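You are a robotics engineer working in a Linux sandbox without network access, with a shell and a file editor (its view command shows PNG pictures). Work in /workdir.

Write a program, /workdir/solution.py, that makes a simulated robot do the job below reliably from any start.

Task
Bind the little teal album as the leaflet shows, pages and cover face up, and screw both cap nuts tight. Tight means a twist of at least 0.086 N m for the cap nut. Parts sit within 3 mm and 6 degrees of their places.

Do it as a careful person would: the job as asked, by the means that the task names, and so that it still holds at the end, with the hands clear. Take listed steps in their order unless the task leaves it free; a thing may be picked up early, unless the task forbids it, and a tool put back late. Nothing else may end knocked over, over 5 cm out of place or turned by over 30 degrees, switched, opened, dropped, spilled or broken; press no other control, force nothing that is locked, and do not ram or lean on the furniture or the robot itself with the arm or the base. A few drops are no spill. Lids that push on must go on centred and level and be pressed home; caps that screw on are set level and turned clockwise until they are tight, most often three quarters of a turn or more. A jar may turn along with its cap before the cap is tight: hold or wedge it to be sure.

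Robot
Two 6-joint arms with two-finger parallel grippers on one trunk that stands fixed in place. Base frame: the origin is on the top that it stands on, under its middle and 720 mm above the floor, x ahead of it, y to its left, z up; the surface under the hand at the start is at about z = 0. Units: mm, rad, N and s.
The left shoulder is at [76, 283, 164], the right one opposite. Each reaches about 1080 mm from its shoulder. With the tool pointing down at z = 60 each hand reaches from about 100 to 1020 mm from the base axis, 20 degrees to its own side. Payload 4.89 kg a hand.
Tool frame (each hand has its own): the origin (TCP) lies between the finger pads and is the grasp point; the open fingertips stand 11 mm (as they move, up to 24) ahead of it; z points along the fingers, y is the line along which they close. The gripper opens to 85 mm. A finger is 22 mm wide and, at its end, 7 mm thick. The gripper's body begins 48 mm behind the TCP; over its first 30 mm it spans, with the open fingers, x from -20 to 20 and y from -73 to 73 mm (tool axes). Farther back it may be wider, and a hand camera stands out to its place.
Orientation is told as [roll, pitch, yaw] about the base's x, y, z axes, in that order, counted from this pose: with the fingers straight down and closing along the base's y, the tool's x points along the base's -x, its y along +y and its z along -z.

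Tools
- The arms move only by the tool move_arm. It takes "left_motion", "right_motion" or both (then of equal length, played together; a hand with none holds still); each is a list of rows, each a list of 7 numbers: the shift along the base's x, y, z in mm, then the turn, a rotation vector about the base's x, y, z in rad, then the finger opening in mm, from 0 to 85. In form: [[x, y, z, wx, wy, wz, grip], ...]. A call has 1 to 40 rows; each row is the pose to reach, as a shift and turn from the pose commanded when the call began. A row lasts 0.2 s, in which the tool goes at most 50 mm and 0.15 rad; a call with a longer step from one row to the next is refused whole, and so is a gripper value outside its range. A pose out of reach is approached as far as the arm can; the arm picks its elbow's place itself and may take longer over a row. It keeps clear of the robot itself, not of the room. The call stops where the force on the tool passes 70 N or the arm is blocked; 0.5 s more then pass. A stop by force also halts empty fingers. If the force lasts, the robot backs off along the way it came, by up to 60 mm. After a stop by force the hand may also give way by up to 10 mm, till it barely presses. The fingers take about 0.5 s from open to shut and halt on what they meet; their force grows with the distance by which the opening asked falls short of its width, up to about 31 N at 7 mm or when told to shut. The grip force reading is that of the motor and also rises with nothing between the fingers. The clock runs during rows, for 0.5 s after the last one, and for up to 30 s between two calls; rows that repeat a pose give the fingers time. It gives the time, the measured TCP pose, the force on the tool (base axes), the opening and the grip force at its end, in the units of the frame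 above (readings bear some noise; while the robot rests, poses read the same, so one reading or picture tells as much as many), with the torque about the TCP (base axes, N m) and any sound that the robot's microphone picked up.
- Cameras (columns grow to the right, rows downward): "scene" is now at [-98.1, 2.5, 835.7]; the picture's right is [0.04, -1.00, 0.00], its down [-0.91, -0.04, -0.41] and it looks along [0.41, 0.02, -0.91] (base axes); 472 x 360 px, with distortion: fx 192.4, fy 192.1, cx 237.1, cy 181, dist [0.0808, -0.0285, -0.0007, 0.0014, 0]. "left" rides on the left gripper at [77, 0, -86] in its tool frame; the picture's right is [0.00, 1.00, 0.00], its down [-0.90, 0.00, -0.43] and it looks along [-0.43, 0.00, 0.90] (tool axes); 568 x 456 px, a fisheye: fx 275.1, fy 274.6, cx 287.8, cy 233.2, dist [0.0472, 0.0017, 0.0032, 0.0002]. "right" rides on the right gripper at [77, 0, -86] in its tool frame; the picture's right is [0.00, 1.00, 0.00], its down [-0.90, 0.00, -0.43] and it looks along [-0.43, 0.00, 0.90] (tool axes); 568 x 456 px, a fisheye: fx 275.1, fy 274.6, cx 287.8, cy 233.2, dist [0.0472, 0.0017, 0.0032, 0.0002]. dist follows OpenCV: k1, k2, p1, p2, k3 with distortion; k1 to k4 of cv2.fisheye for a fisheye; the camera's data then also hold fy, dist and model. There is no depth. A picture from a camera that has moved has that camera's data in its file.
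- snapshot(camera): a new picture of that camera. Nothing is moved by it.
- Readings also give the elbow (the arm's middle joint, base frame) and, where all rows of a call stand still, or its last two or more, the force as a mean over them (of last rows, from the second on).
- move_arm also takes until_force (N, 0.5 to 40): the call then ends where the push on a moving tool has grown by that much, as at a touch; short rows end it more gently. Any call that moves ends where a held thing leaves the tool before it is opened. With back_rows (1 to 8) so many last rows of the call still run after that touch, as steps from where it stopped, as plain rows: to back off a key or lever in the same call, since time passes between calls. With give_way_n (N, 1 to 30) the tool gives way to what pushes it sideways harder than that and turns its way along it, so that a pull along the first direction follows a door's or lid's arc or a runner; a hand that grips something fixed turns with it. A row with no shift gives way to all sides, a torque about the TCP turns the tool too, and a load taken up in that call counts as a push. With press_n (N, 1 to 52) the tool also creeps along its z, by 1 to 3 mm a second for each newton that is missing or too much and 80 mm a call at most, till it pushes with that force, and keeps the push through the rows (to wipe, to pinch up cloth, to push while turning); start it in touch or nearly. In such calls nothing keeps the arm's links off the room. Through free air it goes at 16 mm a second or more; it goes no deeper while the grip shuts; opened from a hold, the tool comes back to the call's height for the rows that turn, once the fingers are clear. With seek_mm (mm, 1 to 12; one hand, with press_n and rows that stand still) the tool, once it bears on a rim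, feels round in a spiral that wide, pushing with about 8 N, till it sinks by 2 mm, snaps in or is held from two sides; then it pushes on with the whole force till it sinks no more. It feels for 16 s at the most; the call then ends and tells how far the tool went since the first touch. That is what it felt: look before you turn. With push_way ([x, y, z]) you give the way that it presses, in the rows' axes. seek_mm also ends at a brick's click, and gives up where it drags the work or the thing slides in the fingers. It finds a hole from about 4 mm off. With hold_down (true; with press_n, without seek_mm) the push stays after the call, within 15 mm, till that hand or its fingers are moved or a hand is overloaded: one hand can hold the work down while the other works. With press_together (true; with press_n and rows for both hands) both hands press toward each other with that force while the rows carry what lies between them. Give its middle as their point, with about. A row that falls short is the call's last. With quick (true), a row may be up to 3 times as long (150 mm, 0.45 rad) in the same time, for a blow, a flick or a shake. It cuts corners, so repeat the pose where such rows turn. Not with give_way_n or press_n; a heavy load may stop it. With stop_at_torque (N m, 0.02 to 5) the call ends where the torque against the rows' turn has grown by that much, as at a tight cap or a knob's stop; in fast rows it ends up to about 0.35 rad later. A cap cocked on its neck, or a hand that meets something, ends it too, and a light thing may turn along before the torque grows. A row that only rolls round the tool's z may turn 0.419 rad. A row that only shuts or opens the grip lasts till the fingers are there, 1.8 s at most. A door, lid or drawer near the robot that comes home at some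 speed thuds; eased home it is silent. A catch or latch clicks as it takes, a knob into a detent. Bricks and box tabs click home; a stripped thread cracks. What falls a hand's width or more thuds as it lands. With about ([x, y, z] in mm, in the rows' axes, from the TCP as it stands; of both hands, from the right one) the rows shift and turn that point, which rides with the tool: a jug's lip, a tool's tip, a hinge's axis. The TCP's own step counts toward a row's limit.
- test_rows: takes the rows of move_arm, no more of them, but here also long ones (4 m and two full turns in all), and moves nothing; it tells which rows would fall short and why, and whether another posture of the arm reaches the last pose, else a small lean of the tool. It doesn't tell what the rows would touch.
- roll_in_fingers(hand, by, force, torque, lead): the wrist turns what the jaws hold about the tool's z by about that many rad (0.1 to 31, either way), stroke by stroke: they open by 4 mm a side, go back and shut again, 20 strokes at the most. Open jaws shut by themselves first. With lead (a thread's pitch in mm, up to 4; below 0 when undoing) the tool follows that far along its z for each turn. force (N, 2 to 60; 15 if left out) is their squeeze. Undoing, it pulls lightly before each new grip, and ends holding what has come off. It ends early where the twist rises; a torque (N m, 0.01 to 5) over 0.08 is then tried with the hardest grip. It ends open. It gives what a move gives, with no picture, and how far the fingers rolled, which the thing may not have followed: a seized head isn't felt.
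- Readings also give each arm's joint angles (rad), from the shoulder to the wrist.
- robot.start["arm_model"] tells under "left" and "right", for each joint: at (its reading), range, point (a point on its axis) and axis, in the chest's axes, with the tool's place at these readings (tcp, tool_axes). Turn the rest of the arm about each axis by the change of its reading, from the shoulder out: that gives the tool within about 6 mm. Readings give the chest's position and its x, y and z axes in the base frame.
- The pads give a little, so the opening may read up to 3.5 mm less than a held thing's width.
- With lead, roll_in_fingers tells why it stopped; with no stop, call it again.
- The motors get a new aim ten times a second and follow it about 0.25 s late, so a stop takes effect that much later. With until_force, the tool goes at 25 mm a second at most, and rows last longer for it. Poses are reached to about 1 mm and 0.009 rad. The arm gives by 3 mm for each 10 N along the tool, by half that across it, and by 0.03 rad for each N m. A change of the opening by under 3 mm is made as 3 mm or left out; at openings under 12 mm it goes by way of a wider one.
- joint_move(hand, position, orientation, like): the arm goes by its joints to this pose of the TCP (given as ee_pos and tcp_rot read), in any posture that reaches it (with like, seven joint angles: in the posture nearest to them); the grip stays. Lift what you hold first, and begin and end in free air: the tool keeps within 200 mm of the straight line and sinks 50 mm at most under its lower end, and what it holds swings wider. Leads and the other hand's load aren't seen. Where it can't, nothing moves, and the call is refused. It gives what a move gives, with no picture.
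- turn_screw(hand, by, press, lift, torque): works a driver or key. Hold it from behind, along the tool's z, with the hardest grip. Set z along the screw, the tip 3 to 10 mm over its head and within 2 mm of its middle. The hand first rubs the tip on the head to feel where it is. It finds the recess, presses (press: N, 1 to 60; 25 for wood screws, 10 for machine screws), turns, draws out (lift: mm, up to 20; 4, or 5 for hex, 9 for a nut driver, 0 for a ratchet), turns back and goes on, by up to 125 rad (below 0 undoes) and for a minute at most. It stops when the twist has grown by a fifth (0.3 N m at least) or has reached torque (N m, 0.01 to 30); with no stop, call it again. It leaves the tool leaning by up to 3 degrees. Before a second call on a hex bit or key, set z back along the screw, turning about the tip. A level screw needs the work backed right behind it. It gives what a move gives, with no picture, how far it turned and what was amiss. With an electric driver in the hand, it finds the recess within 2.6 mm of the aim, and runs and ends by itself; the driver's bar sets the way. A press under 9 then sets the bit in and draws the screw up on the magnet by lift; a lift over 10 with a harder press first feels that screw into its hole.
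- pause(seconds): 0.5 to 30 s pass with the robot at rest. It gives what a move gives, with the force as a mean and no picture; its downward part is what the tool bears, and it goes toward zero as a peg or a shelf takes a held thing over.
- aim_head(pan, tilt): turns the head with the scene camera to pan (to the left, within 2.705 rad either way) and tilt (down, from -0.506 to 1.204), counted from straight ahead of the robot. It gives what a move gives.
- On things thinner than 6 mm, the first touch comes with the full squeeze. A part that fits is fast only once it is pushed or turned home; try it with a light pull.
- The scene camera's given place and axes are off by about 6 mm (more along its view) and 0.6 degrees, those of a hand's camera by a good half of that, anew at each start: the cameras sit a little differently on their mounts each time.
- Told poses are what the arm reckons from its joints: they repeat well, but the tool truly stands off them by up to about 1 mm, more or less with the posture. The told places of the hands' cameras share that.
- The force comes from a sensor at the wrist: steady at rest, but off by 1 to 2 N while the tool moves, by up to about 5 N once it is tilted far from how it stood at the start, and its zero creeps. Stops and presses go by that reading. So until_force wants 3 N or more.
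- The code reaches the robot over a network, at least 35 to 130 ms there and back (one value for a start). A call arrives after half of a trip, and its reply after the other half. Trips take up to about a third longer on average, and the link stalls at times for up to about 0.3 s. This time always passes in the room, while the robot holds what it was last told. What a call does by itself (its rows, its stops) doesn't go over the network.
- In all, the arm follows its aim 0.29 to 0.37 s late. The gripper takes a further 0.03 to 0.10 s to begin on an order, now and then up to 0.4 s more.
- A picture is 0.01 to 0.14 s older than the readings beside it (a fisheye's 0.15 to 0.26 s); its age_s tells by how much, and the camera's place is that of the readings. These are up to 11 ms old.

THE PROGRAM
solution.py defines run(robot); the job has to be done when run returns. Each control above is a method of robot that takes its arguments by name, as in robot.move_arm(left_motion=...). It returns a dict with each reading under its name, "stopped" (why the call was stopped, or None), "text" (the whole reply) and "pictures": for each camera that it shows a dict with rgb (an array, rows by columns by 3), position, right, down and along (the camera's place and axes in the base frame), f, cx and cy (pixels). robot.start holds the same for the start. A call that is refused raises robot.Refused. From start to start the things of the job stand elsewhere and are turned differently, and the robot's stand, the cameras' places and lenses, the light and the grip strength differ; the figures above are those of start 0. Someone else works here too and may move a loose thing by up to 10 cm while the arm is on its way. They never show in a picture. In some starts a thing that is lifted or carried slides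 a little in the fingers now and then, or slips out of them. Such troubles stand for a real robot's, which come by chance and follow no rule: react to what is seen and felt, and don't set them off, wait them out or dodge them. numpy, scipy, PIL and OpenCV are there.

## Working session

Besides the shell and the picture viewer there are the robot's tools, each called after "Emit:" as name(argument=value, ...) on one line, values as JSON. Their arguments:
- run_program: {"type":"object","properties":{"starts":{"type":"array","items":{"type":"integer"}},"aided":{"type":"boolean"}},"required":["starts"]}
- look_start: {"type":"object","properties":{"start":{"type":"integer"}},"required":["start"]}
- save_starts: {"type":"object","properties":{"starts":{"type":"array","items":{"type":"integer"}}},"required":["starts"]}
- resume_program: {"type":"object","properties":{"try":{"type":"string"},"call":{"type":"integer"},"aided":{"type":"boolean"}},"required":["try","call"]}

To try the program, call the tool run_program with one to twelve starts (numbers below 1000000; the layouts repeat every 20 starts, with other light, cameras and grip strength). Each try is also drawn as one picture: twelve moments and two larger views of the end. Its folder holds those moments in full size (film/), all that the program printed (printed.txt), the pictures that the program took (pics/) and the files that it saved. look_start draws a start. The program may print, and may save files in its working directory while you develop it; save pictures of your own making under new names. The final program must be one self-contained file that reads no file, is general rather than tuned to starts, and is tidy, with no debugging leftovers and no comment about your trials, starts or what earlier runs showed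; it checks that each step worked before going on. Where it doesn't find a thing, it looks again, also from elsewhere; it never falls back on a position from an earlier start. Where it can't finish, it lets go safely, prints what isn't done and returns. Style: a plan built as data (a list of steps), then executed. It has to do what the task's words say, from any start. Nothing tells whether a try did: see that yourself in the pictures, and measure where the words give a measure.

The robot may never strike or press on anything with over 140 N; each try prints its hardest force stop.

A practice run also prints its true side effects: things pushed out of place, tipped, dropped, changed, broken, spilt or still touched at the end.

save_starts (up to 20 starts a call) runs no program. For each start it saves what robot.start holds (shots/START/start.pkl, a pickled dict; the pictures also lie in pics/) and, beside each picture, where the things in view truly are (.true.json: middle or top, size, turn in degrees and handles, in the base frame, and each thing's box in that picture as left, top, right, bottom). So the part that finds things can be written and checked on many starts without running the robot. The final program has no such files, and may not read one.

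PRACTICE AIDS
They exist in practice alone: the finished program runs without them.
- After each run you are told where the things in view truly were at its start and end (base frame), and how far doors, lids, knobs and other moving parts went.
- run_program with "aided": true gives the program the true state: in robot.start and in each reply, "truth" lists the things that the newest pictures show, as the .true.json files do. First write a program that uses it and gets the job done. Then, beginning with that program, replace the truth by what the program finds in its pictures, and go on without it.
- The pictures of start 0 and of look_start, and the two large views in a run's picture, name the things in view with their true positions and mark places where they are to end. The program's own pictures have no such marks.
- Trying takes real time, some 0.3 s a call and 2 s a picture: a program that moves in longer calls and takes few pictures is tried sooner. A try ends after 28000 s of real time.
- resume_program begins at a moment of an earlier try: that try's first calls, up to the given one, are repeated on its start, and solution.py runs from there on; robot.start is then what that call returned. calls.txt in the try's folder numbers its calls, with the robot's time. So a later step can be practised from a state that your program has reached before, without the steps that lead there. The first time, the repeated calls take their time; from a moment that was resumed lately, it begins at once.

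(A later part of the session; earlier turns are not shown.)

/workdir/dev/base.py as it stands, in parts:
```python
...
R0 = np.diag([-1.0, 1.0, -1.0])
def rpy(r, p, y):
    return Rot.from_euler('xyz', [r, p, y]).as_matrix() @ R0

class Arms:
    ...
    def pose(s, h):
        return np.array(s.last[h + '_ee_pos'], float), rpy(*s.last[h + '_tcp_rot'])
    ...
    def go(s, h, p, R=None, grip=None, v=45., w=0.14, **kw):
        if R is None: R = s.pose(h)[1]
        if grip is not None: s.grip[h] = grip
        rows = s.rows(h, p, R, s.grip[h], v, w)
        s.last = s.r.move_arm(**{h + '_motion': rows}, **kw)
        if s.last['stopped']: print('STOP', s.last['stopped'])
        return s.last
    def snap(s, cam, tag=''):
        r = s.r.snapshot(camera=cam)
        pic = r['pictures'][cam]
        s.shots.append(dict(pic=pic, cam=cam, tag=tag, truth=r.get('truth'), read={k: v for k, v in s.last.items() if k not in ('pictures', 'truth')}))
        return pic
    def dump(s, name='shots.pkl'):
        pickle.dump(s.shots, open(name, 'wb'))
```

Emit:
run_program(starts=[0], aided=true)

```text
start 0: the program ran to its end; ended at 28 s after 30 calls; force stops 0; side effects: none; picture: runs/003_start0/film.png
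truly, at the start (base frame, mm): yellow album page middle [367.0, -147.0, 18.0], turned -105.0 degrees; spacer strip middle [183.0, 208.0, 8.0], turned -17.0 degrees; pink album page middle [277.0, 348.0, 15.0], turned -122.0 degrees; spacer strip middle [264.0, -298.0, 21.0], turned 171.0 degrees; cream album page middle [339.0, 183.0, 15.0], turned 139.0 degrees; front cover middle [240.0, -345.0, 18.0], turned -88.0 degrees; cap nut middle [398.0, -250.0, 12.0], turned 81.0 degrees; cap nut middle [252.0, -133.0, 12.0], turned -104.0 degrees; album leaflet middle [520.0, -15.0, 133.0], turned -90.0 degrees; quilt square middle [768.0, -332.0, 160.0], its own corners [[923.0, -160.0, 160.0], [619.0, -178.0, 163.0], [624.0, -484.0, 161.0], [927.0, -468.0, 167.0]], 100% lying open; ironing board middle [770.0, -300.0, -281.0], turned -90.0 degrees; iron heat dial middle [770.0, 95.0, 238.0], turned to 0.0 degrees (shut 0.0, open 270.0); iron middle [770.0, 110.0, 235.0], turned -90.0 degrees; album project board middle [290.0, -15.0, 8.0], turned -90.0 degrees; back cover middle [250.0, -15.0, 20.0], turned -90.0 degrees
truly, at the end (base frame, mm): yellow album page middle [367.0, -147.0, 18.0], turned -105.0 degrees; spacer strip middle [183.0, 208.0, 8.0], turned -17.0 degrees; pink album page middle [277.0, 348.0, 15.0], turned -122.0 degrees; spacer strip middle [264.0, -298.0, 21.0], turned 171.0 degrees; cream album page middle [339.0, 183.0, 15.0], turned 139.0 degrees; front cover middle [240.0, -345.0, 18.0], turned -88.0 degrees; cap nut middle [398.0, -250.0, 12.0], turned 81.0 degrees; cap nut middle [252.0, -133.0, 12.0], turned -104.0 degrees; album project board middle [290.0, -15.0, 8.0], turned -90.0 degrees; back cover middle [250.0, -15.0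, 20.0], turned -90.0 degrees; album leaflet middle [520.0, -15.0, 133.0], turned -90.0 degrees
truly, parts that move: iron heat dial turns from 0 (shut) to 270 (open) degrees: 0 at the start, 0 to 0 on the way, 0 at the end
time: 2.6
left_ee_pos: [564.1, 344.7, 360.1]
left_tcp_rot: [0.001, 0.0, 0.0]
left_force: [0.0, 0.0, -0.1]
left_moment: [-0.02, -0.02, -0.03]
left_opening: 85.3
left_finger_force: 0.1
left_joint angles: [-0.119, 0.0, 0.0, 1.538, 1.538, 1.571, -0.119]
left_elbow: [61.1, 413.0, 588.9]
right_ee_pos: [531.2, -179.5, 360.6]
right_tcp_rot: [0.0, -0.002, -0.002]
right_force: [-0.5, -0.4, -0.1]
right_moment: [0.05, -0.05, 0.0]
right_opening: 85.3
right_finger_force: 0.0
right_joint angles: [0.216, 0.047, 0.0, 1.489, 1.538, 1.571, 0.216]
right_elbow: [78.0, -409.1, 589.0]
right joints allow a turn about the tool's z of: [2.793, -3.142]
chest position: [0.0, 0.0, 163.9]
chest axes: [[1.0, 0.0, 0.0], [0.0, 1.0, 0.0], [0.0, 0.0, 1.0]]
head pan, tilt: [0.04, 1.152]
dict_keys(['stopped', 'text', 'time', 'left_ee_pos', 'left_tcp_rot', 'left_force', 'left_moment', 'left_opening', 'left_finger_force', 'left_joint angles', 'left_elbow', 'right_ee_pos', 'right_tcp_rot', 'right_force', 'right_moment', 'right_opening', 'right_finger_force', 'right_joint angles', 'right_elbow', "right joints allow a turn about the tool's z of", 'chest position', 'chest axes', 'head pan, tilt', 'truth', 'pictures']) []
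taken dict_keys(['stopped', 'text', 'taken', 'truth', 'pictures'])
```

```bash
cd /workdir; ls -R runs/003_start0 | head -80; cat runs/003_start0/calls.txt | head -40
```

```text
runs/003_start0:
calls.txt
film
film.png
pics
printed.txt
shots.pkl
solution.py

runs/003_start0/film:
00_0s.png
01_6s.png
02_6s.png
03_12s.png
04_12s.png
05_17s.png
06_17s.png
07_24s.png
08_24s.png
09_28s.png
10_28s.png
11_28s.png

runs/003_start0/pics:
000_left.json
000_left.png
000_right.json
000_right.png
000_scene.json
000_scene.png
007_right.json
007_right.png
009_right.json
009_right.png
011_right.json
011_right.png
014_right.json
014_right.png
016_right.json
016_right.png
018_right.json
018_right.png
020_right.json
020_right.png
023_right.json
023_right.png
025_right.json
025_right.png
027_right.json
027_right.png
031_left.json
031_left.png
033_left.json
033_left.png
034_scene.json
034_scene.png
1 1.3 s move_arm
2 2.6 s move_arm
3 4.3 s move_arm
4 6.0 s move_arm
5 8.0 s move_arm
6 8.1 s snapshot
7 9.4 s move_arm
8 9.5 s snapshot
9 10.8 s move_arm
10 10.9 s snapshot
11 12.0 s move_arm
12 12.1 s snapshot
13 13.6 s move_arm
14 13.6 s snapshot
15 15.2 s move_arm
16 15.2 s snapshot
17 16.9 s move_arm
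18 17.0 s snapshot
19 18.5 s move_arm
20 18.6 s snapshot
21 20.3 s move_arm
22 20.4 s snapshot
23 21.5 s move_arm
24 21.6 s snapshot
25 24.3 s move_arm
26 26.2 s move_arm
27 26.3 s snapshot
28 27.8 s move_arm
29 27.9 s snapshot
30 27.9 s snapshot
```

View /workdir/runs/003_start0/film.png

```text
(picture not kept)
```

```bash
cd /workdir; cat > dev/mont.py <<'E'
import sys, cv2, numpy as np
out=sys.argv[1]; sc=float(sys.argv[2]); cols=int(sys.argv[3]); rot=sys.argv[4]=='r'
ims=[]
for f in sys.argv[5:]:
    im=cv2.imread(f)
    if rot: im=im[::-1,::-1]
    im=cv2.resize(im,None,fx=sc,fy=sc,interpolation=cv2.INTER_CUBIC if sc>=1 else cv2.INTER_AREA)
    cv2.putText(im,f.split('/')[-1],(5,15),0,0.5,(0,255,255),1)
    ims.append(im)
H=max(i.shape[0] for i in ims); W=max(i.shape[1] for i in ims)
rows=(len(ims)+cols-1)//cols
M=np.zeros((rows*H,cols*W,3),np.uint8)
for k,i in enumerate(ims):
    M[k//cols*H:k//cols*H+i.shape[0],k%cols*W:k%cols*W+i.shape[1]]=i
cv2.imwrite(out,M)
E
P=runs/003_start0/pics; python3 dev/mont.py pics/m1.png 1.0 3 r $P/011_right.png $P/009_right.png $P/007_right.png $P/014_right.png $P/016_right.png $P/018_right.png
python3 dev/mont.py pics/m2.png 1.0 3 r $P/031_left.png $P/033_left.png $P/027_right.png $P/025_right.png $P/023_right.png $P/020_right.png
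```

```text
(no output)
```

View /workdir/pics/m1.png

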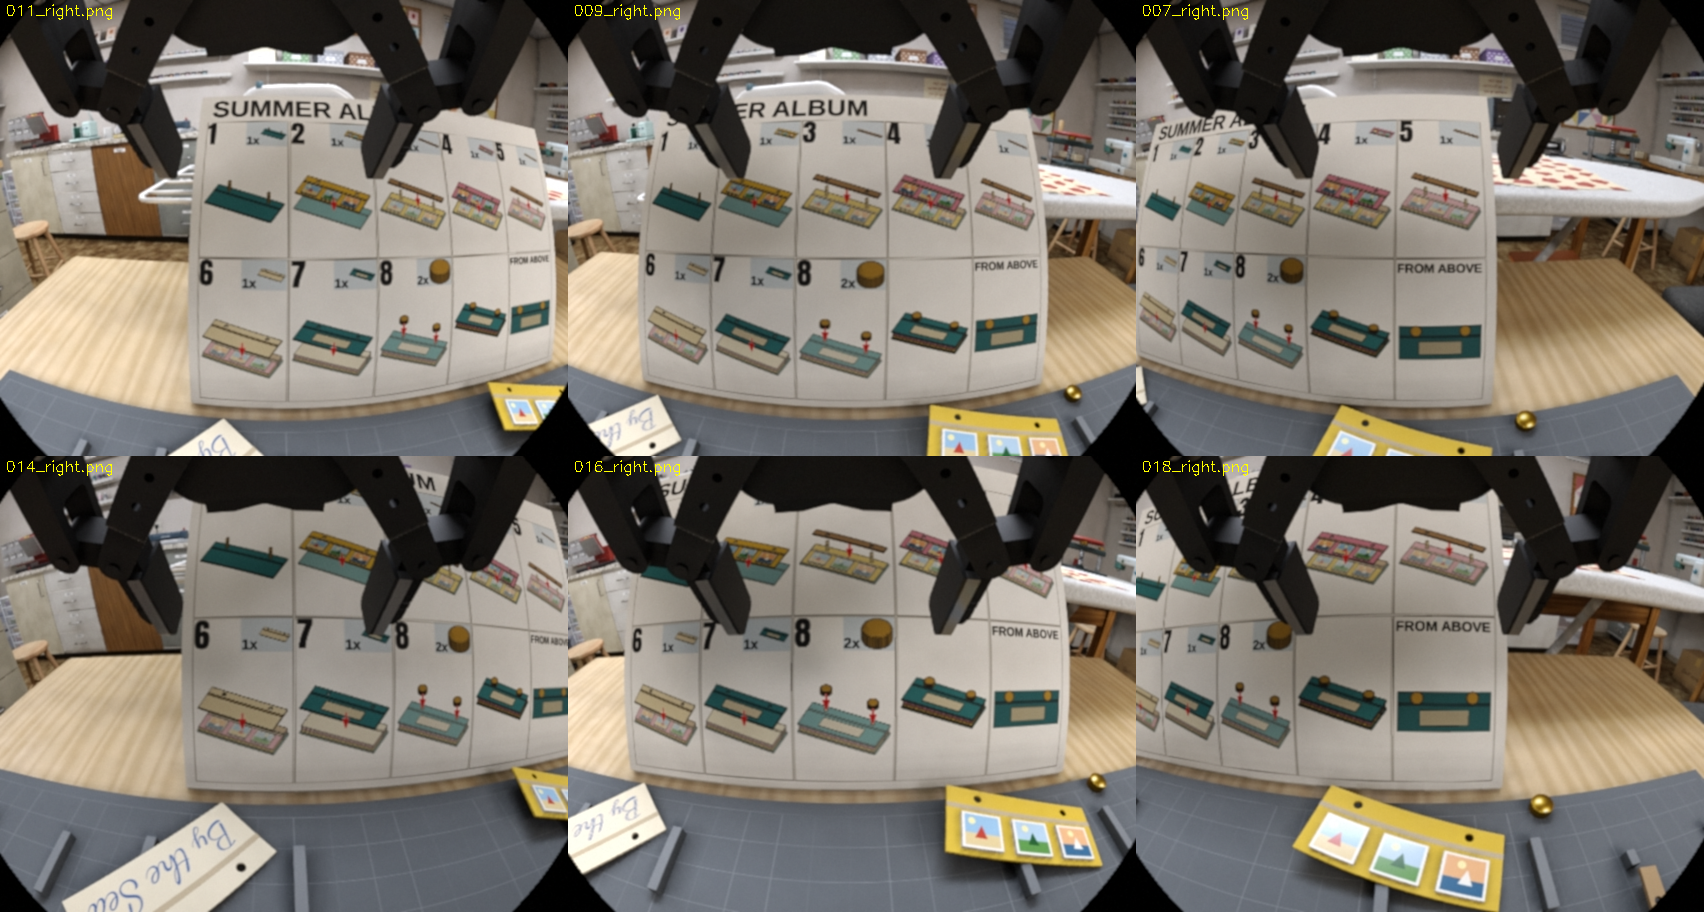

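View /workdir/pics/m2.png

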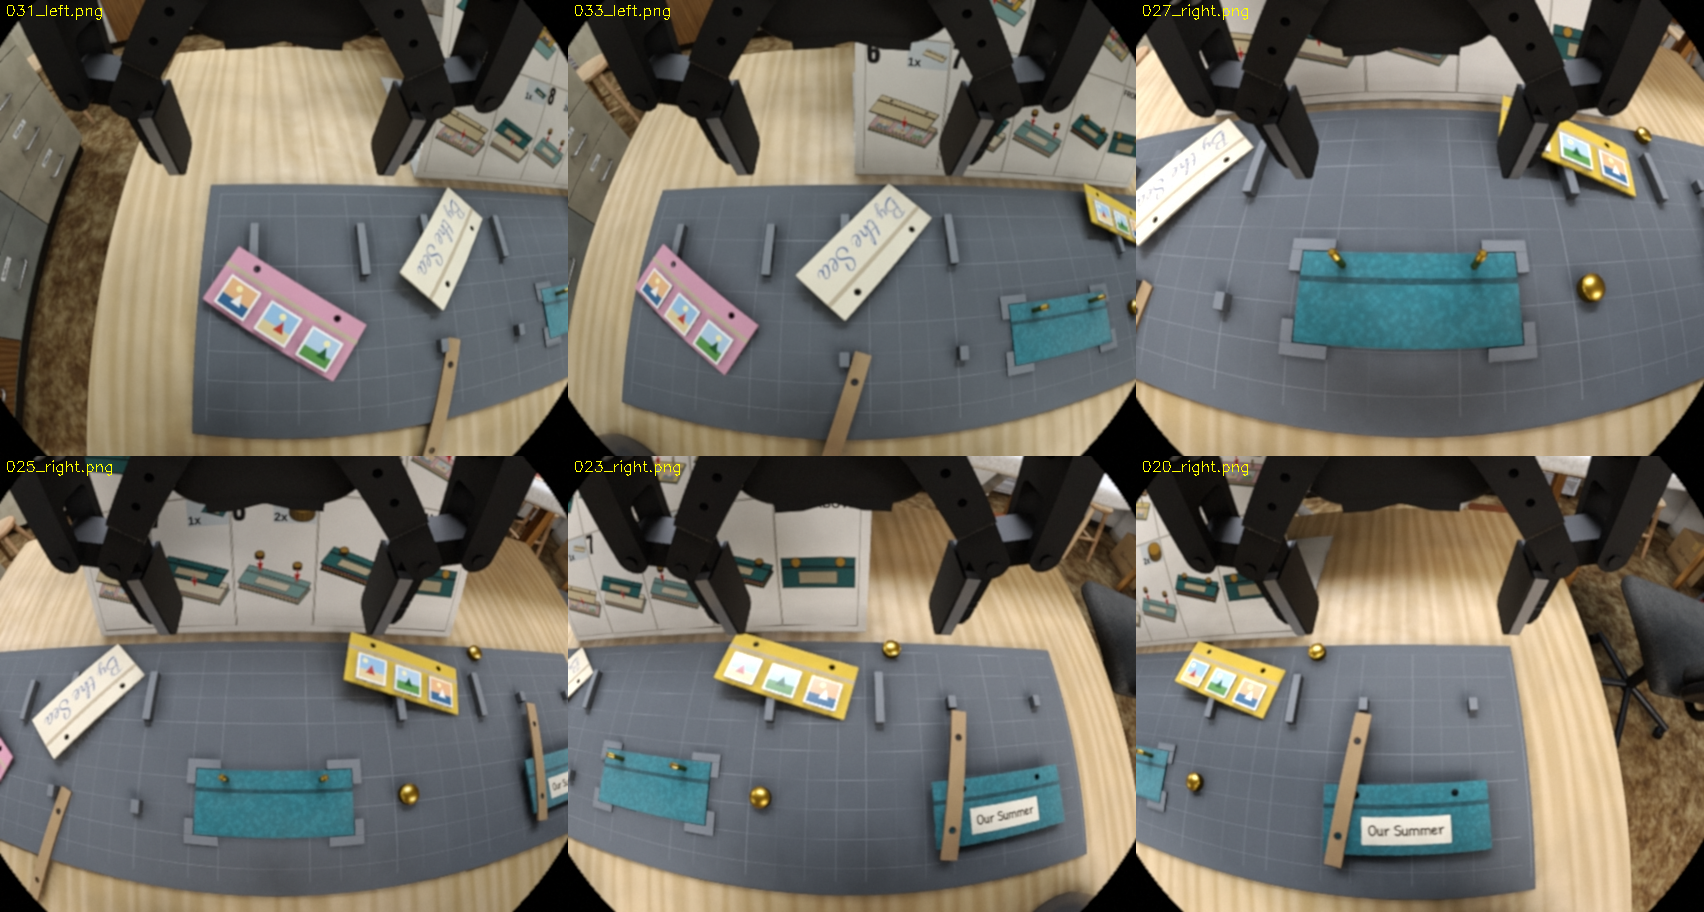

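```bash
cd /workdir; cat > dev/e2.py <<'E'
def run(robot):
    A = Arms(robot)
    for h in ('left', 'right'):
        p, R = A.pose(h)
        r = A.go(h, [p[0], p[1], 360], R0)
    A.go('left', [380, 480, 360], R0)
    A.go('right', [380, -150, 360], R0)
    for y in (-150, 50):
        A.go('right', [420, y, 250], rpy(0, -0.7, 0))
        A.snap('right', 'leaf')
    for y in (-60, -230, -400):
        A.go('right', [380, y, 200], R0)
        A.snap('right', 'survey')
    A.go('right', [400, -500, 300], R0)
    for y in (380, 210, 40):
        A.go('left', [380, y, 200], R0)
        A.snap('left', 'survey')
    A.dump()
E
cat dev/base.py dev/e2.py > solution.py
```

```text
(no output)
```

Emit:
run_program(starts=[0,1,2,3,4,5,6,7,8,9], aided=true)

```text
start 0: the program ran to its end; ended at 21 s after 21 calls; force stops 0; side effects: none; picture: runs/004_start0/film.png
truly, at the start (base frame, mm): yellow album page middle [367.0, -147.0, 18.0], turned -105.0 degrees; spacer strip middle [183.0, 208.0, 8.0], turned -17.0 degrees; pink album page middle [277.0, 348.0, 15.0], turned -122.0 degrees; spacer strip middle [264.0, -298.0, 21.0], turned 171.0 degrees; cream album page middle [339.0, 183.0, 15.0], turned 139.0 degrees; front cover middle [240.0, -345.0, 18.0], turned -88.0 degrees; cap nut middle [398.0, -250.0, 12.0], turned 81.0 degrees; cap nut middle [252.0, -133.0, 12.0], turned -104.0 degrees; album leaflet middle [520.0, -15.0, 133.0], turned -90.0 degrees; quilt square middle [768.0, -332.0, 160.0], its own corners [[923.0, -160.0, 160.0], [619.0, -178.0, 163.0], [624.0, -484.0, 161.0], [927.0, -468.0, 167.0]], 100% lying open; ironing board middle [770.0, -300.0, -281.0], turned -90.0 degrees; iron heat dial middle [770.0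, 95.0, 238.0], turned to 0.0 degrees (shut 0.0, open 270.0); iron middle [770.0, 110.0, 235.0], turned -90.0 degrees; album project board middle [290.0, -15.0, 8.0], turned -90.0 degrees; back cover middle [250.0, -15.0, 20.0], turned -90.0 degrees
truly, at the end (base frame, mm): yellow album page middle [367.0, -147.0, 18.0], turned -105.0 degrees; spacer strip middle [183.0, 208.0, 8.0], turned -17.0 degrees; pink album page middle [277.0, 348.0, 15.0], turned -122.0 degrees; spacer strip middle [264.0, -298.0, 21.0], turned 171.0 degrees; cream album page middle [339.0, 183.0, 15.0], turned 139.0 degrees; front cover middle [240.0, -345.0, 18.0], turned -88.0 degrees; cap nut middle [398.0, -250.0, 12.0], turned 81.0 degrees; cap nut middle [252.0, -133.0, 12.0], turned -104.0 degrees; album leaflet middle [520.0, -15.0, 133.0], turned -90.0 degrees; album project board middle [290.0, -15.0, 8.0], turned -90.0 degrees; back cover middle [250.0, -15.0, 20.0], turned -90.0 degrees; iron middle [770.0, 110.0, 235.0], turned -90.0 degrees; iron heat dial middle [770.0, 95.0, 238.0], turned to 0.0 degrees (shut 0.0, open 270.0); quilt square middle [768.0, -332.0, 160.0], its own corners [[923.0, -160.0, 160.0], [619.0, -178.0, 163.0], [624.0, -484.0, 161.0], [927.0, -468.0, 167.0]], 100% lying open
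truly, parts that move: iron heat dial turns from 0 (shut) to 270 (open) degrees: 0 at the start, 0 to 0 on the way, 0 at the end

start 1: the program ran to its end; ended at 21 s after 21 calls; force stops 0; side effects: none; picture: runs/004_start1/film.png
truly, at the start (base frame, mm): yellow album page middle [369.0, -243.0, 15.0], turned 133.0 degrees; spacer strip middle [319.0, 64.0, 8.0], turned -39.0 degrees; pink album page middle [424.0, 289.0, 14.0], turned 167.0 degrees; spacer strip middle [216.0, -206.0, 7.0], turned -61.0 degrees; cream album page middle [359.0, 152.0, 15.0], turned 136.0 degrees; front cover middle [290.0, -395.0, 18.0], turned -88.0 degrees; cap nut middle [209.0, -158.0, 6.0], turned -73.0 degrees; cap nut middle [346.0, -441.0, 12.0], turned 152.0 degrees; quilt square middle [818.0, -382.0, 160.0], its own corners [[973.0, -210.0, 160.0], [669.0, -228.0, 163.0], [674.0, -534.0, 161.0], [977.0, -518.0, 167.0]], 100% lying open; ironing board middle [820.0, -350.0, -281.0], turned -90.0 degrees; iron heat dial middle [820.0, 45.0, 238.0], turned to 0.0 degrees (shut 0.0, open 270.0); iron middle [820.0, 60.0, 235.0], turned -90.0 degrees; album leaflet middle [570.0, -65.0, 133.0], turned -90.0 degrees
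truly, at the end (base frame, mm): yellow album page middle [369.0, -243.0, 15.0], turned 133.0 degrees; spacer strip middle [319.0, 64.0, 8.0], turned -39.0 degrees; pink album page middle [424.0, 289.0, 14.0], turned 167.0 degrees; spacer strip middle [216.0, -206.0, 7.0], turned -61.0 degrees; cream album page middle [359.0, 152.0, 15.0], turned 136.0 degrees; front cover middle [290.0, -395.0, 18.0], turned -88.0 degrees; cap nut middle [209.0, -158.0, 6.0], turned -73.0 degrees; cap nut middle [346.0, -441.0, 12.0], turned 152.0 degrees; album project board middle [340.0, -65.0, 8.0], turned -90.0 degrees; back cover middle [300.0, -65.0, 20.0], turned -90.0 degrees; album leaflet middle [570.0, -65.0, 133.0], turned -90.0 degrees; iron middle [820.0, 60.0, 235.0], turned -90.0 degrees; iron heat dial middle [820.0, 45.0, 238.0], turned to 0.0 degrees (shut 0.0, open 270.0)
truly, parts that move: iron heat dial turns from 0 (shut) to 270 (open) degrees: 0 at the start, 0 to 0 on the way, 0 at the end

start 2: the program ran to its end; ended at 22 s after 21 calls; force stops 0; side effects: none; picture: runs/004_start2/film.png
truly, at the start (base frame, mm): yellow album page middle [407.0, -160.0, 16.0], turned -93.0 degrees; spacer strip middle [311.0, 63.0, 16.0], turned -167.0 degrees; pink album page middle [362.0, 199.0, 15.0], turned -162.0 degrees; spacer strip middle [246.0, -288.0, 8.0], turned 155.0 degrees; cream album page middle [402.0, 4.0, 13.0], turned -108.0 degrees; front cover middle [290.0, -395.0, 18.0], turned -88.0 degrees; cap nut middle [241.0, -101.0, 12.0], turned 18.0 degrees; cap nut middle [236.0, 8.0, 12.0], turned -162.0 degrees; iron heat dial middle [820.0, 45.0, 238.0], turned to 0.0 degrees (shut 0.0, open 270.0);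 iron middle [820.0, 60.0, 235.0], turned -90.0 degrees; album leaflet middle [570.0, -65.0, 133.0], turned -90.0 degrees; quilt square middle [818.0, -382.0, 160.0], its own corners [[973.0, -210.0, 160.0], [669.0, -227.0, 163.0], [674.0, -534.0, 161.0], [977.0, -518.0, 167.0]], 100% lying open; ironing board middle [820.0, -350.0, -281.0], turned -90.0 degrees; album project board middle [340.0, -65.0, 8.0], turned -90.0 degrees; back cover middle [300.0, -65.0, 20.0], turned -90.0 degrees
truly, at the end (base frame, mm): yellow album page middle [407.0, -160.0, 16.0], turned -93.0 degrees; spacer strip middle [311.0, 63.0, 16.0], turned -167.0 degrees; pink album page middle [362.0, 199.0, 15.0], turned -162.0 degrees; spacer strip middle [246.0, -288.0, 8.0], turned 155.0 degrees; cream album page middle [402.0, 4.0, 13.0], turned -108.0 degrees; front cover middle [290.0, -395.0, 18.0], turned -88.0 degrees; cap nut middle [241.0, -101.0, 12.0], turned 18.0 degrees; cap nut middle [236.0, 8.0, 12.0], turned -162.0 degrees; album project board middle [340.0, -65.0, 8.0], turned -90.0 degrees; back cover middle [300.0, -65.0, 20.0], turned -90.0 degrees; album leaflet middle [570.0, -65.0, 133.0], turned -90.0 degrees; iron middle [820.0, 60.0, 235.0], turned -90.0 degrees; iron heat dial middle [820.0, 45.0, 238.0], turned to 0.0 degrees (shut 0.0, open 270.0)
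truly, parts that move: iron heat dial turns from 0 (shut) to 270 (open) degrees: 0 at the start, 0 to 0 on the way, 0 at the end

start 3: the program ran to its end; ended at 22 s after 21 calls; force stops 0; side effects: none; picture: runs/004_start3/film.png
truly, at the start (base frame, mm): yellow album page middle [351.0, -259.0, 9.0], turned 59.0 degrees; spacer strip middle [300.0, 29.0, 8.0], turned -174.0 degrees; pink album page middle [364.0, 369.0, 11.0], turned 160.0 degrees; spacer strip middle [415.0, -354.0, 15.0], turned -175.0 degrees; cream album page middle [349.0, 100.0, 13.0], turned 145.0 degrees; front cover middle [290.0, -395.0, 18.0], turned -88.0 degrees; cap nut middle [224.0, -14.0, 12.0], turned -30.0 degrees; cap nut middle [455.0, -451.0, 12.0], turned 162.0 degrees; album leaflet middle [570.0, -65.0, 133.0], turned -90.0 degrees; iron heat dial middle [820.0, 45.0, 238.0], turned to 0.0 degrees (shut 0.0, open 270.0); iron middle [820.0, 60.0, 235.0], turned -90.0 degrees; album project board middle [340.0, -65.0, 8.0], turned -90.0 degrees; back cover middle [300.0, -65.0, 20.0], turned -90.0 degrees; quilt square middle [818.0, -382.0, 160.0], its own corners [[973.0, -210.0, 160.0], [669.0, -228.0, 163.0], [674.0, -534.0, 161.0], [977.0, -518.0, 167.0]], 100% lying open; ironing board middle [820.0, -350.0, -281.0], turned -90.0 degrees
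truly, at the end (base frame, mm): yellow album page middle [351.0, -259.0, 9.0], turned 59.0 degrees; spacer strip middle [300.0, 29.0, 8.0], turned -174.0 degrees; pink album page middle [364.0, 369.0, 11.0], turned 160.0 degrees; spacer strip middle [415.0, -354.0, 15.0], turned -175.0 degrees; cream album page middle [349.0, 100.0, 13.0], turned 145.0 degrees; front cover middle [290.0, -395.0, 18.0], turned -88.0 degrees; cap nut middle [224.0, -14.0, 12.0], turned -30.0 degrees; cap nut middle [455.0, -451.0, 12.0], turned 162.0 degrees; album project board middle [340.0, -65.0, 8.0], turned -90.0 degrees; back cover middle [300.0, -65.0, 20.0], turned -90.0 degrees; album leaflet middle [570.0, -65.0, 133.0], turned -90.0 degrees; iron middle [820.0, 60.0, 235.0], turned -90.0 degrees; iron heat dial middle [820.0, 45.0, 238.0], turned to 0.0 degrees (shut 0.0, open 270.0)
truly, parts that move: iron heat dial turns from 0 (shut) to 270 (open) degrees: 0 at the start, 0 to 0 on the way, 0 at the end

start 4: the program ran to its end; ended at 21 s after 21 calls; force stops 0; side effects: none; picture: runs/004_start4/film.png
truly, at the start (base frame, mm): yellow album page middle [340.0, -224.0, 14.0], turned 118.0 degrees; spacer strip middle [214.0, -25.0, 6.0], turned 73.0 degrees; pink album page middle [356.0, 285.0, 15.0], turned 41.0 degrees; spacer strip middle [285.0, -262.0, 8.0], turned 107.0 degrees; cream album page middle [350.0, 115.0, 13.0], turned 71.0 degrees; front cover middle [290.0, -395.0, 18.0], turned -88.0 degrees; cap nut middle [248.0, -237.0, 12.0], turned -42.0 degrees; cap nut middle [222.0, -163.0, 12.0], turned 87.0 degrees; iron heat dial middle [820.0, 45.0, 238.0], turned to 0.0 degrees (shut 0.0, open 270.0);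 quilt square middle [818.0, -382.0, 160.0], its own corners [[973.0, -210.0, 160.0], [669.0, -228.0, 163.0], [674.0, -534.0, 161.0], [977.0, -518.0, 167.0]], 100% lying open; iron middle [820.0, 60.0, 235.0], turned -90.0 degrees; album leaflet middle [570.0, -65.0, 133.0], turned -90.0 degrees; ironing board middle [820.0, -350.0, -281.0], turned -90.0 degrees
truly, at the end (base frame, mm): yellow album page middle [340.0, -224.0, 14.0], turned 118.0 degrees; spacer strip middle [214.0, -25.0, 6.0], turned 73.0 degrees; pink album page middle [356.0, 285.0, 15.0], turned 41.0 degrees; spacer strip middle [285.0, -262.0, 8.0], turned 107.0 degrees; cream album page middle [350.0, 115.0, 13.0], turned 71.0 degrees; front cover middle [290.0, -395.0, 18.0], turned -88.0 degrees; cap nut middle [248.0, -237.0, 12.0], turned -42.0 degrees; cap nut middle [222.0, -163.0, 12.0], turned 87.0 degrees; album project board middle [340.0, -65.0, 8.0], turned -90.0 degrees; back cover middle [300.0, -65.0, 20.0], turned -90.0 degrees; album leaflet middle [570.0, -65.0, 133.0], turned -90.0 degrees; iron middle [820.0, 60.0, 235.0], turned -90.0 degrees; iron heat dial middle [820.0, 45.0, 238.0], turned to 0.0 degrees (shut 0.0, open 270.0)
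truly, parts that move: iron heat dial turns from 0 (shut) to 270 (open) degrees: 0 at the start, 0 to 0 on the way, 0 at the end

start 5: the program ran to its end; ended at 22 s after 21 calls; force stops 0; side effects: none; picture: runs/004_start5/film.png
truly, at the start (base frame, mm): yellow album page middle [409.0, -210.0, 16.0], turned -80.0 degrees; spacer strip middle [224.0, 64.0, 8.0], turned -27.0 degrees; pink album page middle [339.0, 293.0, 15.0], turned 71.0 degrees; spacer strip middle [310.0, -310.0, 17.0], turned 66.0 degrees; cream album page middle [350.0, 133.0, 14.0], turned 58.0 degrees; front cover middle [290.0, -395.0, 18.0], turned -88.0 degrees; cap nut middle [318.0, -251.0, 12.0], turned 58.0 degrees; cap nut middle [428.0, -379.0, 12.0], turned -35.0 degrees; quilt square middle [818.0, -382.0, 160.0], its own corners [[973.0, -210.0, 160.0], [669.0, -228.0, 163.0], [674.0, -534.0, 161.0], [977.0, -518.0, 167.0]], 100% lying open; iron heat dial middle [820.0, 45.0, 238.0], turned to 0.0 degrees (shut 0.0, open 270.0); iron middle [820.0, 60.0, 235.0], turned -90.0 degrees; ironing board middle [820.0, -350.0, -281.0], turned -90.0 degrees; album leaflet middle [570.0, -65.0, 133.0], turned -90.0 degrees; album project board middle [340.0, -65.0, 8.0], turned -90.0 degrees
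truly, at the end (base frame, mm): yellow album page middle [409.0, -210.0, 16.0], turned -80.0 degrees; spacer strip middle [224.0, 64.0, 8.0], turned -27.0 degrees; pink album page middle [339.0, 293.0, 15.0], turned 71.0 degrees; spacer strip middle [315.0, -310.0, 18.0], turned 71.0 degrees; cream album page middle [350.0, 133.0, 14.0], turned 58.0 degrees; front cover middle [290.0, -395.0, 18.0], turned -88.0 degrees; cap nut middle [318.0, -251.0, 12.0], turned 58.0 degrees; cap nut middle [428.0, -379.0, 12.0], turned -35.0 degrees; album project board middle [340.0, -65.0, 8.0], turned -90.0 degrees; back cover middle [300.0, -65.0, 20.0], turned -90.0 degrees; album leaflet middle [570.0, -65.0, 133.0], turned -90.0 degrees; iron middle [820.0, 60.0, 235.0], turned -90.0 degrees; iron heat dial middle [820.0, 45.0, 238.0], turned to 0.0 degrees (shut 0.0, open 270.0)
truly, parts that move: iron heat dial turns from 0 (shut) to 270 (open) degrees: 0 at the start, 0 to 0 on the way, 0 at the end

start 6: the program ran to its end; ended at 21 s after 21 calls; force stops 0; side effects: none; picture: runs/004_start6/film.png
truly, at the start (base frame, mm): yellow album page middle [395.0, -235.0, 19.0], turned -92.0 degrees; spacer strip middle [404.0, 357.0, 13.0], turned -97.0 degrees; pink album page middle [464.0, 214.0, 11.0], turned -178.0 degrees; spacer strip middle [270.0, -235.0, 8.0], turned 163.0 degrees; cream album page middle [375.0, 98.0, 17.0], turned 101.0 degrees; front cover middle [290.0, -395.0, 18.0], turned -88.0 degrees; cap nut middle [291.0, 115.0, 12.0], turned 30.0 degrees; cap nut middle [395.0, -371.0, 12.0], turned -81.0 degrees; iron heat dial middle [820.0, 45.0, 238.0], turned to 0.0 degrees (shut 0.0, open 270.0);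 iron middle [820.0, 60.0, 235.0], turned -90.0 degrees; album leaflet middle [570.0, -65.0, 133.0], turned -90.0 degrees; quilt square middle [818.0, -382.0, 160.0], its own corners [[973.0, -210.0, 160.0], [669.0, -228.0, 163.0], [674.0, -534.0, 161.0], [977.0, -518.0, 167.0]], 100% lying open; ironing board middle [820.0, -350.0, -281.0], turned -90.0 degrees; album project board middle [340.0, -65.0, 8.0], turned -90.0 degrees
truly, at the end (base frame, mm): yellow album page middle [395.0, -235.0, 19.0], turned -92.0 degrees; spacer strip middle [404.0, 357.0, 13.0], turned -97.0 degrees; pink album page middle [464.0, 214.0, 11.0], turned -178.0 degrees; spacer strip middle [270.0, -235.0, 8.0], turned 163.0 degrees; cream album page middle [375.0, 98.0, 17.0], turned 101.0 degrees; front cover middle [290.0, -395.0, 18.0], turned -88.0 degrees; cap nut middle [291.0, 115.0, 12.0], turned 30.0 degrees; cap nut middle [395.0, -371.0, 12.0], turned -81.0 degrees; album project board middle [340.0, -65.0, 8.0], turned -90.0 degrees; back cover middle [300.0, -65.0, 20.0], turned -90.0 degrees; album leaflet middle [570.0, -65.0, 133.0], turned -90.0 degrees; iron middle [820.0, 60.0, 235.0], turned -90.0 degrees; iron heat dial middle [820.0, 45.0, 238.0], turned to 0.0 degrees (shut 0.0, open 270.0)
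truly, parts that move: iron heat dial turns from 0 (shut) to 270 (open) degrees: 0 at the start, 0 to 0 on the way, 0 at the end

start 7: the program ran to its end; ended at 21 s after 21 calls; force stops 0; side effects: none; picture: runs/004_start7/film.png
truly, at the start (base frame, mm): yellow album page middle [372.0, -252.0, 18.0], turned 48.0 degrees; spacer strip middle [218.0, 126.0, 7.0], turned 26.0 degrees; pink album page middle [451.0, 314.0, 12.0], turned 2.0 degrees; spacer strip middle [430.0, -382.0, 8.0], turned 107.0 degrees; cream album page middle [384.0, 134.0, 13.0], turned 175.0 degrees; front cover middle [290.0, -395.0, 18.0], turned -88.0 degrees; cap nut middle [224.0, 46.0, 12.0], turned 38.0 degrees; cap nut middle [211.0, -224.0, 6.0], turned -56.0 degrees; album leaflet middle [570.0, -65.0, 133.0], turned -90.0 degrees; quilt square middle [818.0, -382.0, 160.0], its own corners [[973.0, -210.0, 160.0], [669.0, -228.0, 163.0], [674.0, -534.0, 161.0], [977.0, -518.0, 167.0]], 100% lying open; ironing board middle [820.0, -350.0, -281.0], turned -90.0 degrees; iron heat dial middle [820.0, 45.0, 238.0], turned to 0.0 degrees (shut 0.0, open 270.0); iron middle [820.0, 60.0, 235.0], turned -90.0 degrees; album project board middle [340.0, -65.0, 8.0], turned -90.0 degrees; back cover middle [300.0, -65.0, 20.0], turned -90.0 degrees
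truly, at the end (base frame, mm): yellow album page middle [372.0, -252.0, 18.0], turned 48.0 degrees; spacer strip middle [218.0, 126.0, 7.0], turned 26.0 degrees; pink album page middle [451.0, 314.0, 12.0], turned 2.0 degrees; spacer strip middle [430.0, -382.0, 8.0], turned 107.0 degrees; cream album page middle [384.0, 134.0, 13.0], turned 175.0 degrees; front cover middle [290.0, -395.0, 18.0], turned -88.0 degrees; cap nut middle [224.0, 46.0, 12.0], turned 38.0 degrees; cap nut middle [211.0, -224.0, 6.0], turned -56.0 degrees; album project board middle [340.0, -65.0, 8.0], turned -90.0 degrees; back cover middle [300.0, -65.0, 20.0], turned -90.0 degrees; album leaflet middle [570.0, -65.0, 133.0], turned -90.0 degrees; iron middle [820.0, 60.0, 235.0], turned -90.0 degrees; iron heat dial middle [820.0, 45.0, 238.0], turned to 0.0 degrees (shut 0.0, open 270.0)
truly, parts that move: iron heat dial turns from 0 (shut) to 270 (open) degrees: 0 at the start, 0 to 0 on the way, 0 at the end

start 8: the program ran to its end; ended at 21 s after 21 calls; force stops 0; side effects: none; picture: runs/004_start8/film.png
truly, at the start (base frame, mm): yellow album page middle [350.0, -283.0, 16.0], turned 132.0 degrees; spacer strip middle [314.0, 141.0, 8.0], turned 95.0 degrees; pink album page middle [446.0, 335.0, 13.0], turned -31.0 degrees; spacer strip middle [318.0, -472.0, 18.0], turned 82.0 degrees; cream album page middle [395.0, 105.0, 17.0], turned -91.0 degrees; front cover middle [290.0, -395.0, 18.0], turned -88.0 degrees; cap nut middle [469.0, -310.0, 9.0], turned 80.0 degrees; cap nut middle [419.0, -378.0, 12.0], turned 61.0 degrees; quilt square middle [818.0, -382.0, 160.0], its own corners [[973.0, -210.0, 160.0], [669.0, -228.0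, 163.0], [674.0, -534.0, 161.0], [977.0, -518.0, 167.0]], 100% lying open; ironing board middle [820.0, -350.0, -281.0], turned -90.0 degrees; album leaflet middle [570.0, -65.0, 133.0], turned -90.0 degrees; iron heat dial middle [820.0, 45.0, 238.0], turned to 0.0 degrees (shut 0.0, open 270.0); iron middle [820.0, 60.0, 235.0], turned -90.0 degrees; album project board middle [340.0, -65.0, 8.0], turned -90.0 degrees; back cover middle [300.0, -65.0, 20.0], turned -90.0 degrees
truly, at the end (base frame, mm): yellow album page middle [350.0, -283.0, 16.0], turned 132.0 degrees; spacer strip middle [314.0, 141.0, 8.0], turned 95.0 degrees; pink album page middle [446.0, 335.0, 13.0], turned -31.0 degrees; spacer strip middle [318.0, -472.0, 18.0], turned 82.0 degrees; cream album page middle [395.0, 105.0, 17.0], turned -91.0 degrees; front cover middle [290.0, -395.0, 18.0], turned -88.0 degrees; cap nut middle [469.0, -310.0, 9.0], turned 80.0 degrees; cap nut middle [419.0, -378.0, 12.0], turned 61.0 degrees; album project board middle [340.0, -65.0, 8.0], turned -90.0 degrees; back cover middle [300.0, -65.0, 20.0], turned -90.0 degrees; album leaflet middle [570.0, -65.0, 133.0], turned -90.0 degrees; iron middle [820.0, 60.0, 235.0], turned -90.0 degrees; iron heat dial middle [820.0, 45.0, 238.0], turned to 0.0 degrees (shut 0.0, open 270.0)
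truly, parts that move: iron heat dial turns from 0 (shut) to 270 (open) degrees: 0 at the start, 0 to 0 on the way, 0 at the end

start 9: the program ran to its end; ended at 22 s after 21 calls; force stops 0; side effects: none; picture: runs/004_start9/film.png
truly, at the start (base frame, mm): yellow album page middle [386.0, -163.0, 15.0], turned -9.0 degrees; spacer strip middle [439.0, 363.0, 12.0], turned -66.0 degrees; pink album page middle [229.0, 201.0, 9.0], turned 107.0 degrees; spacer strip middle [266.0, -99.0, 8.0], turned 146.0 degrees; cream album page middle [395.0, 205.0, 17.0], turned -91.0 degrees; front cover middle [290.0, -295.0, 18.0], turned -88.0 degrees; cap nut middle [238.0, -114.0, 12.0], turned -167.0 degrees; cap nut middle [230.0, 25.0, 12.0], turned -139.0 degrees; album leaflet middle [570.0, 35.0, 133.0], turned -90.0 degrees; quilt square middle [818.0, -282.0, 160.0], its own corners [[973.0, -110.0, 160.0], [669.0, -128.0, 163.0], [674.0, -434.0, 161.0], [977.0, -418.0, 167.0]], 100% lying open; ironing board middle [820.0, -250.0, -281.0], turned -90.0 degrees; iron heat dial middle [820.0, 145.0, 238.0], turned to 0.0 degrees (shut 0.0, open 270.0); iron middle [820.0, 160.0, 235.0], turned -90.0 degrees; album project board middle [340.0, 35.0, 8.0], turned -90.0 degrees; back cover middle [300.0, 35.0, 20.0], turned -90.0 degrees
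truly, at the end (base frame, mm): yellow album page middle [386.0, -163.0, 15.0], turned -9.0 degrees; spacer strip middle [439.0, 363.0, 12.0], turned -66.0 degrees; pink album page middle [229.0, 201.0, 9.0], turned 107.0 degrees; spacer strip middle [266.0, -99.0, 8.0], turned 146.0 degrees; cream album page middle [395.0, 205.0, 17.0], turned -91.0 degrees; front cover middle [290.0, -295.0, 18.0], turned -88.0 degrees; cap nut middle [238.0, -114.0, 12.0], turned -167.0 degrees; cap nut middle [230.0, 25.0, 12.0], turned -139.0 degrees; album project board middle [340.0, 35.0, 8.0], turned -90.0 degrees; back cover middle [300.0, 35.0, 20.0], turned -90.0 degrees; album leaflet middle [570.0, 35.0, 133.0], turned -90.0 degrees
truly, parts that move: iron heat dial turns from 0 (shut) to 270 (open) degrees: 0 at the start, 0 to 0 on the way, 0 at the end
```

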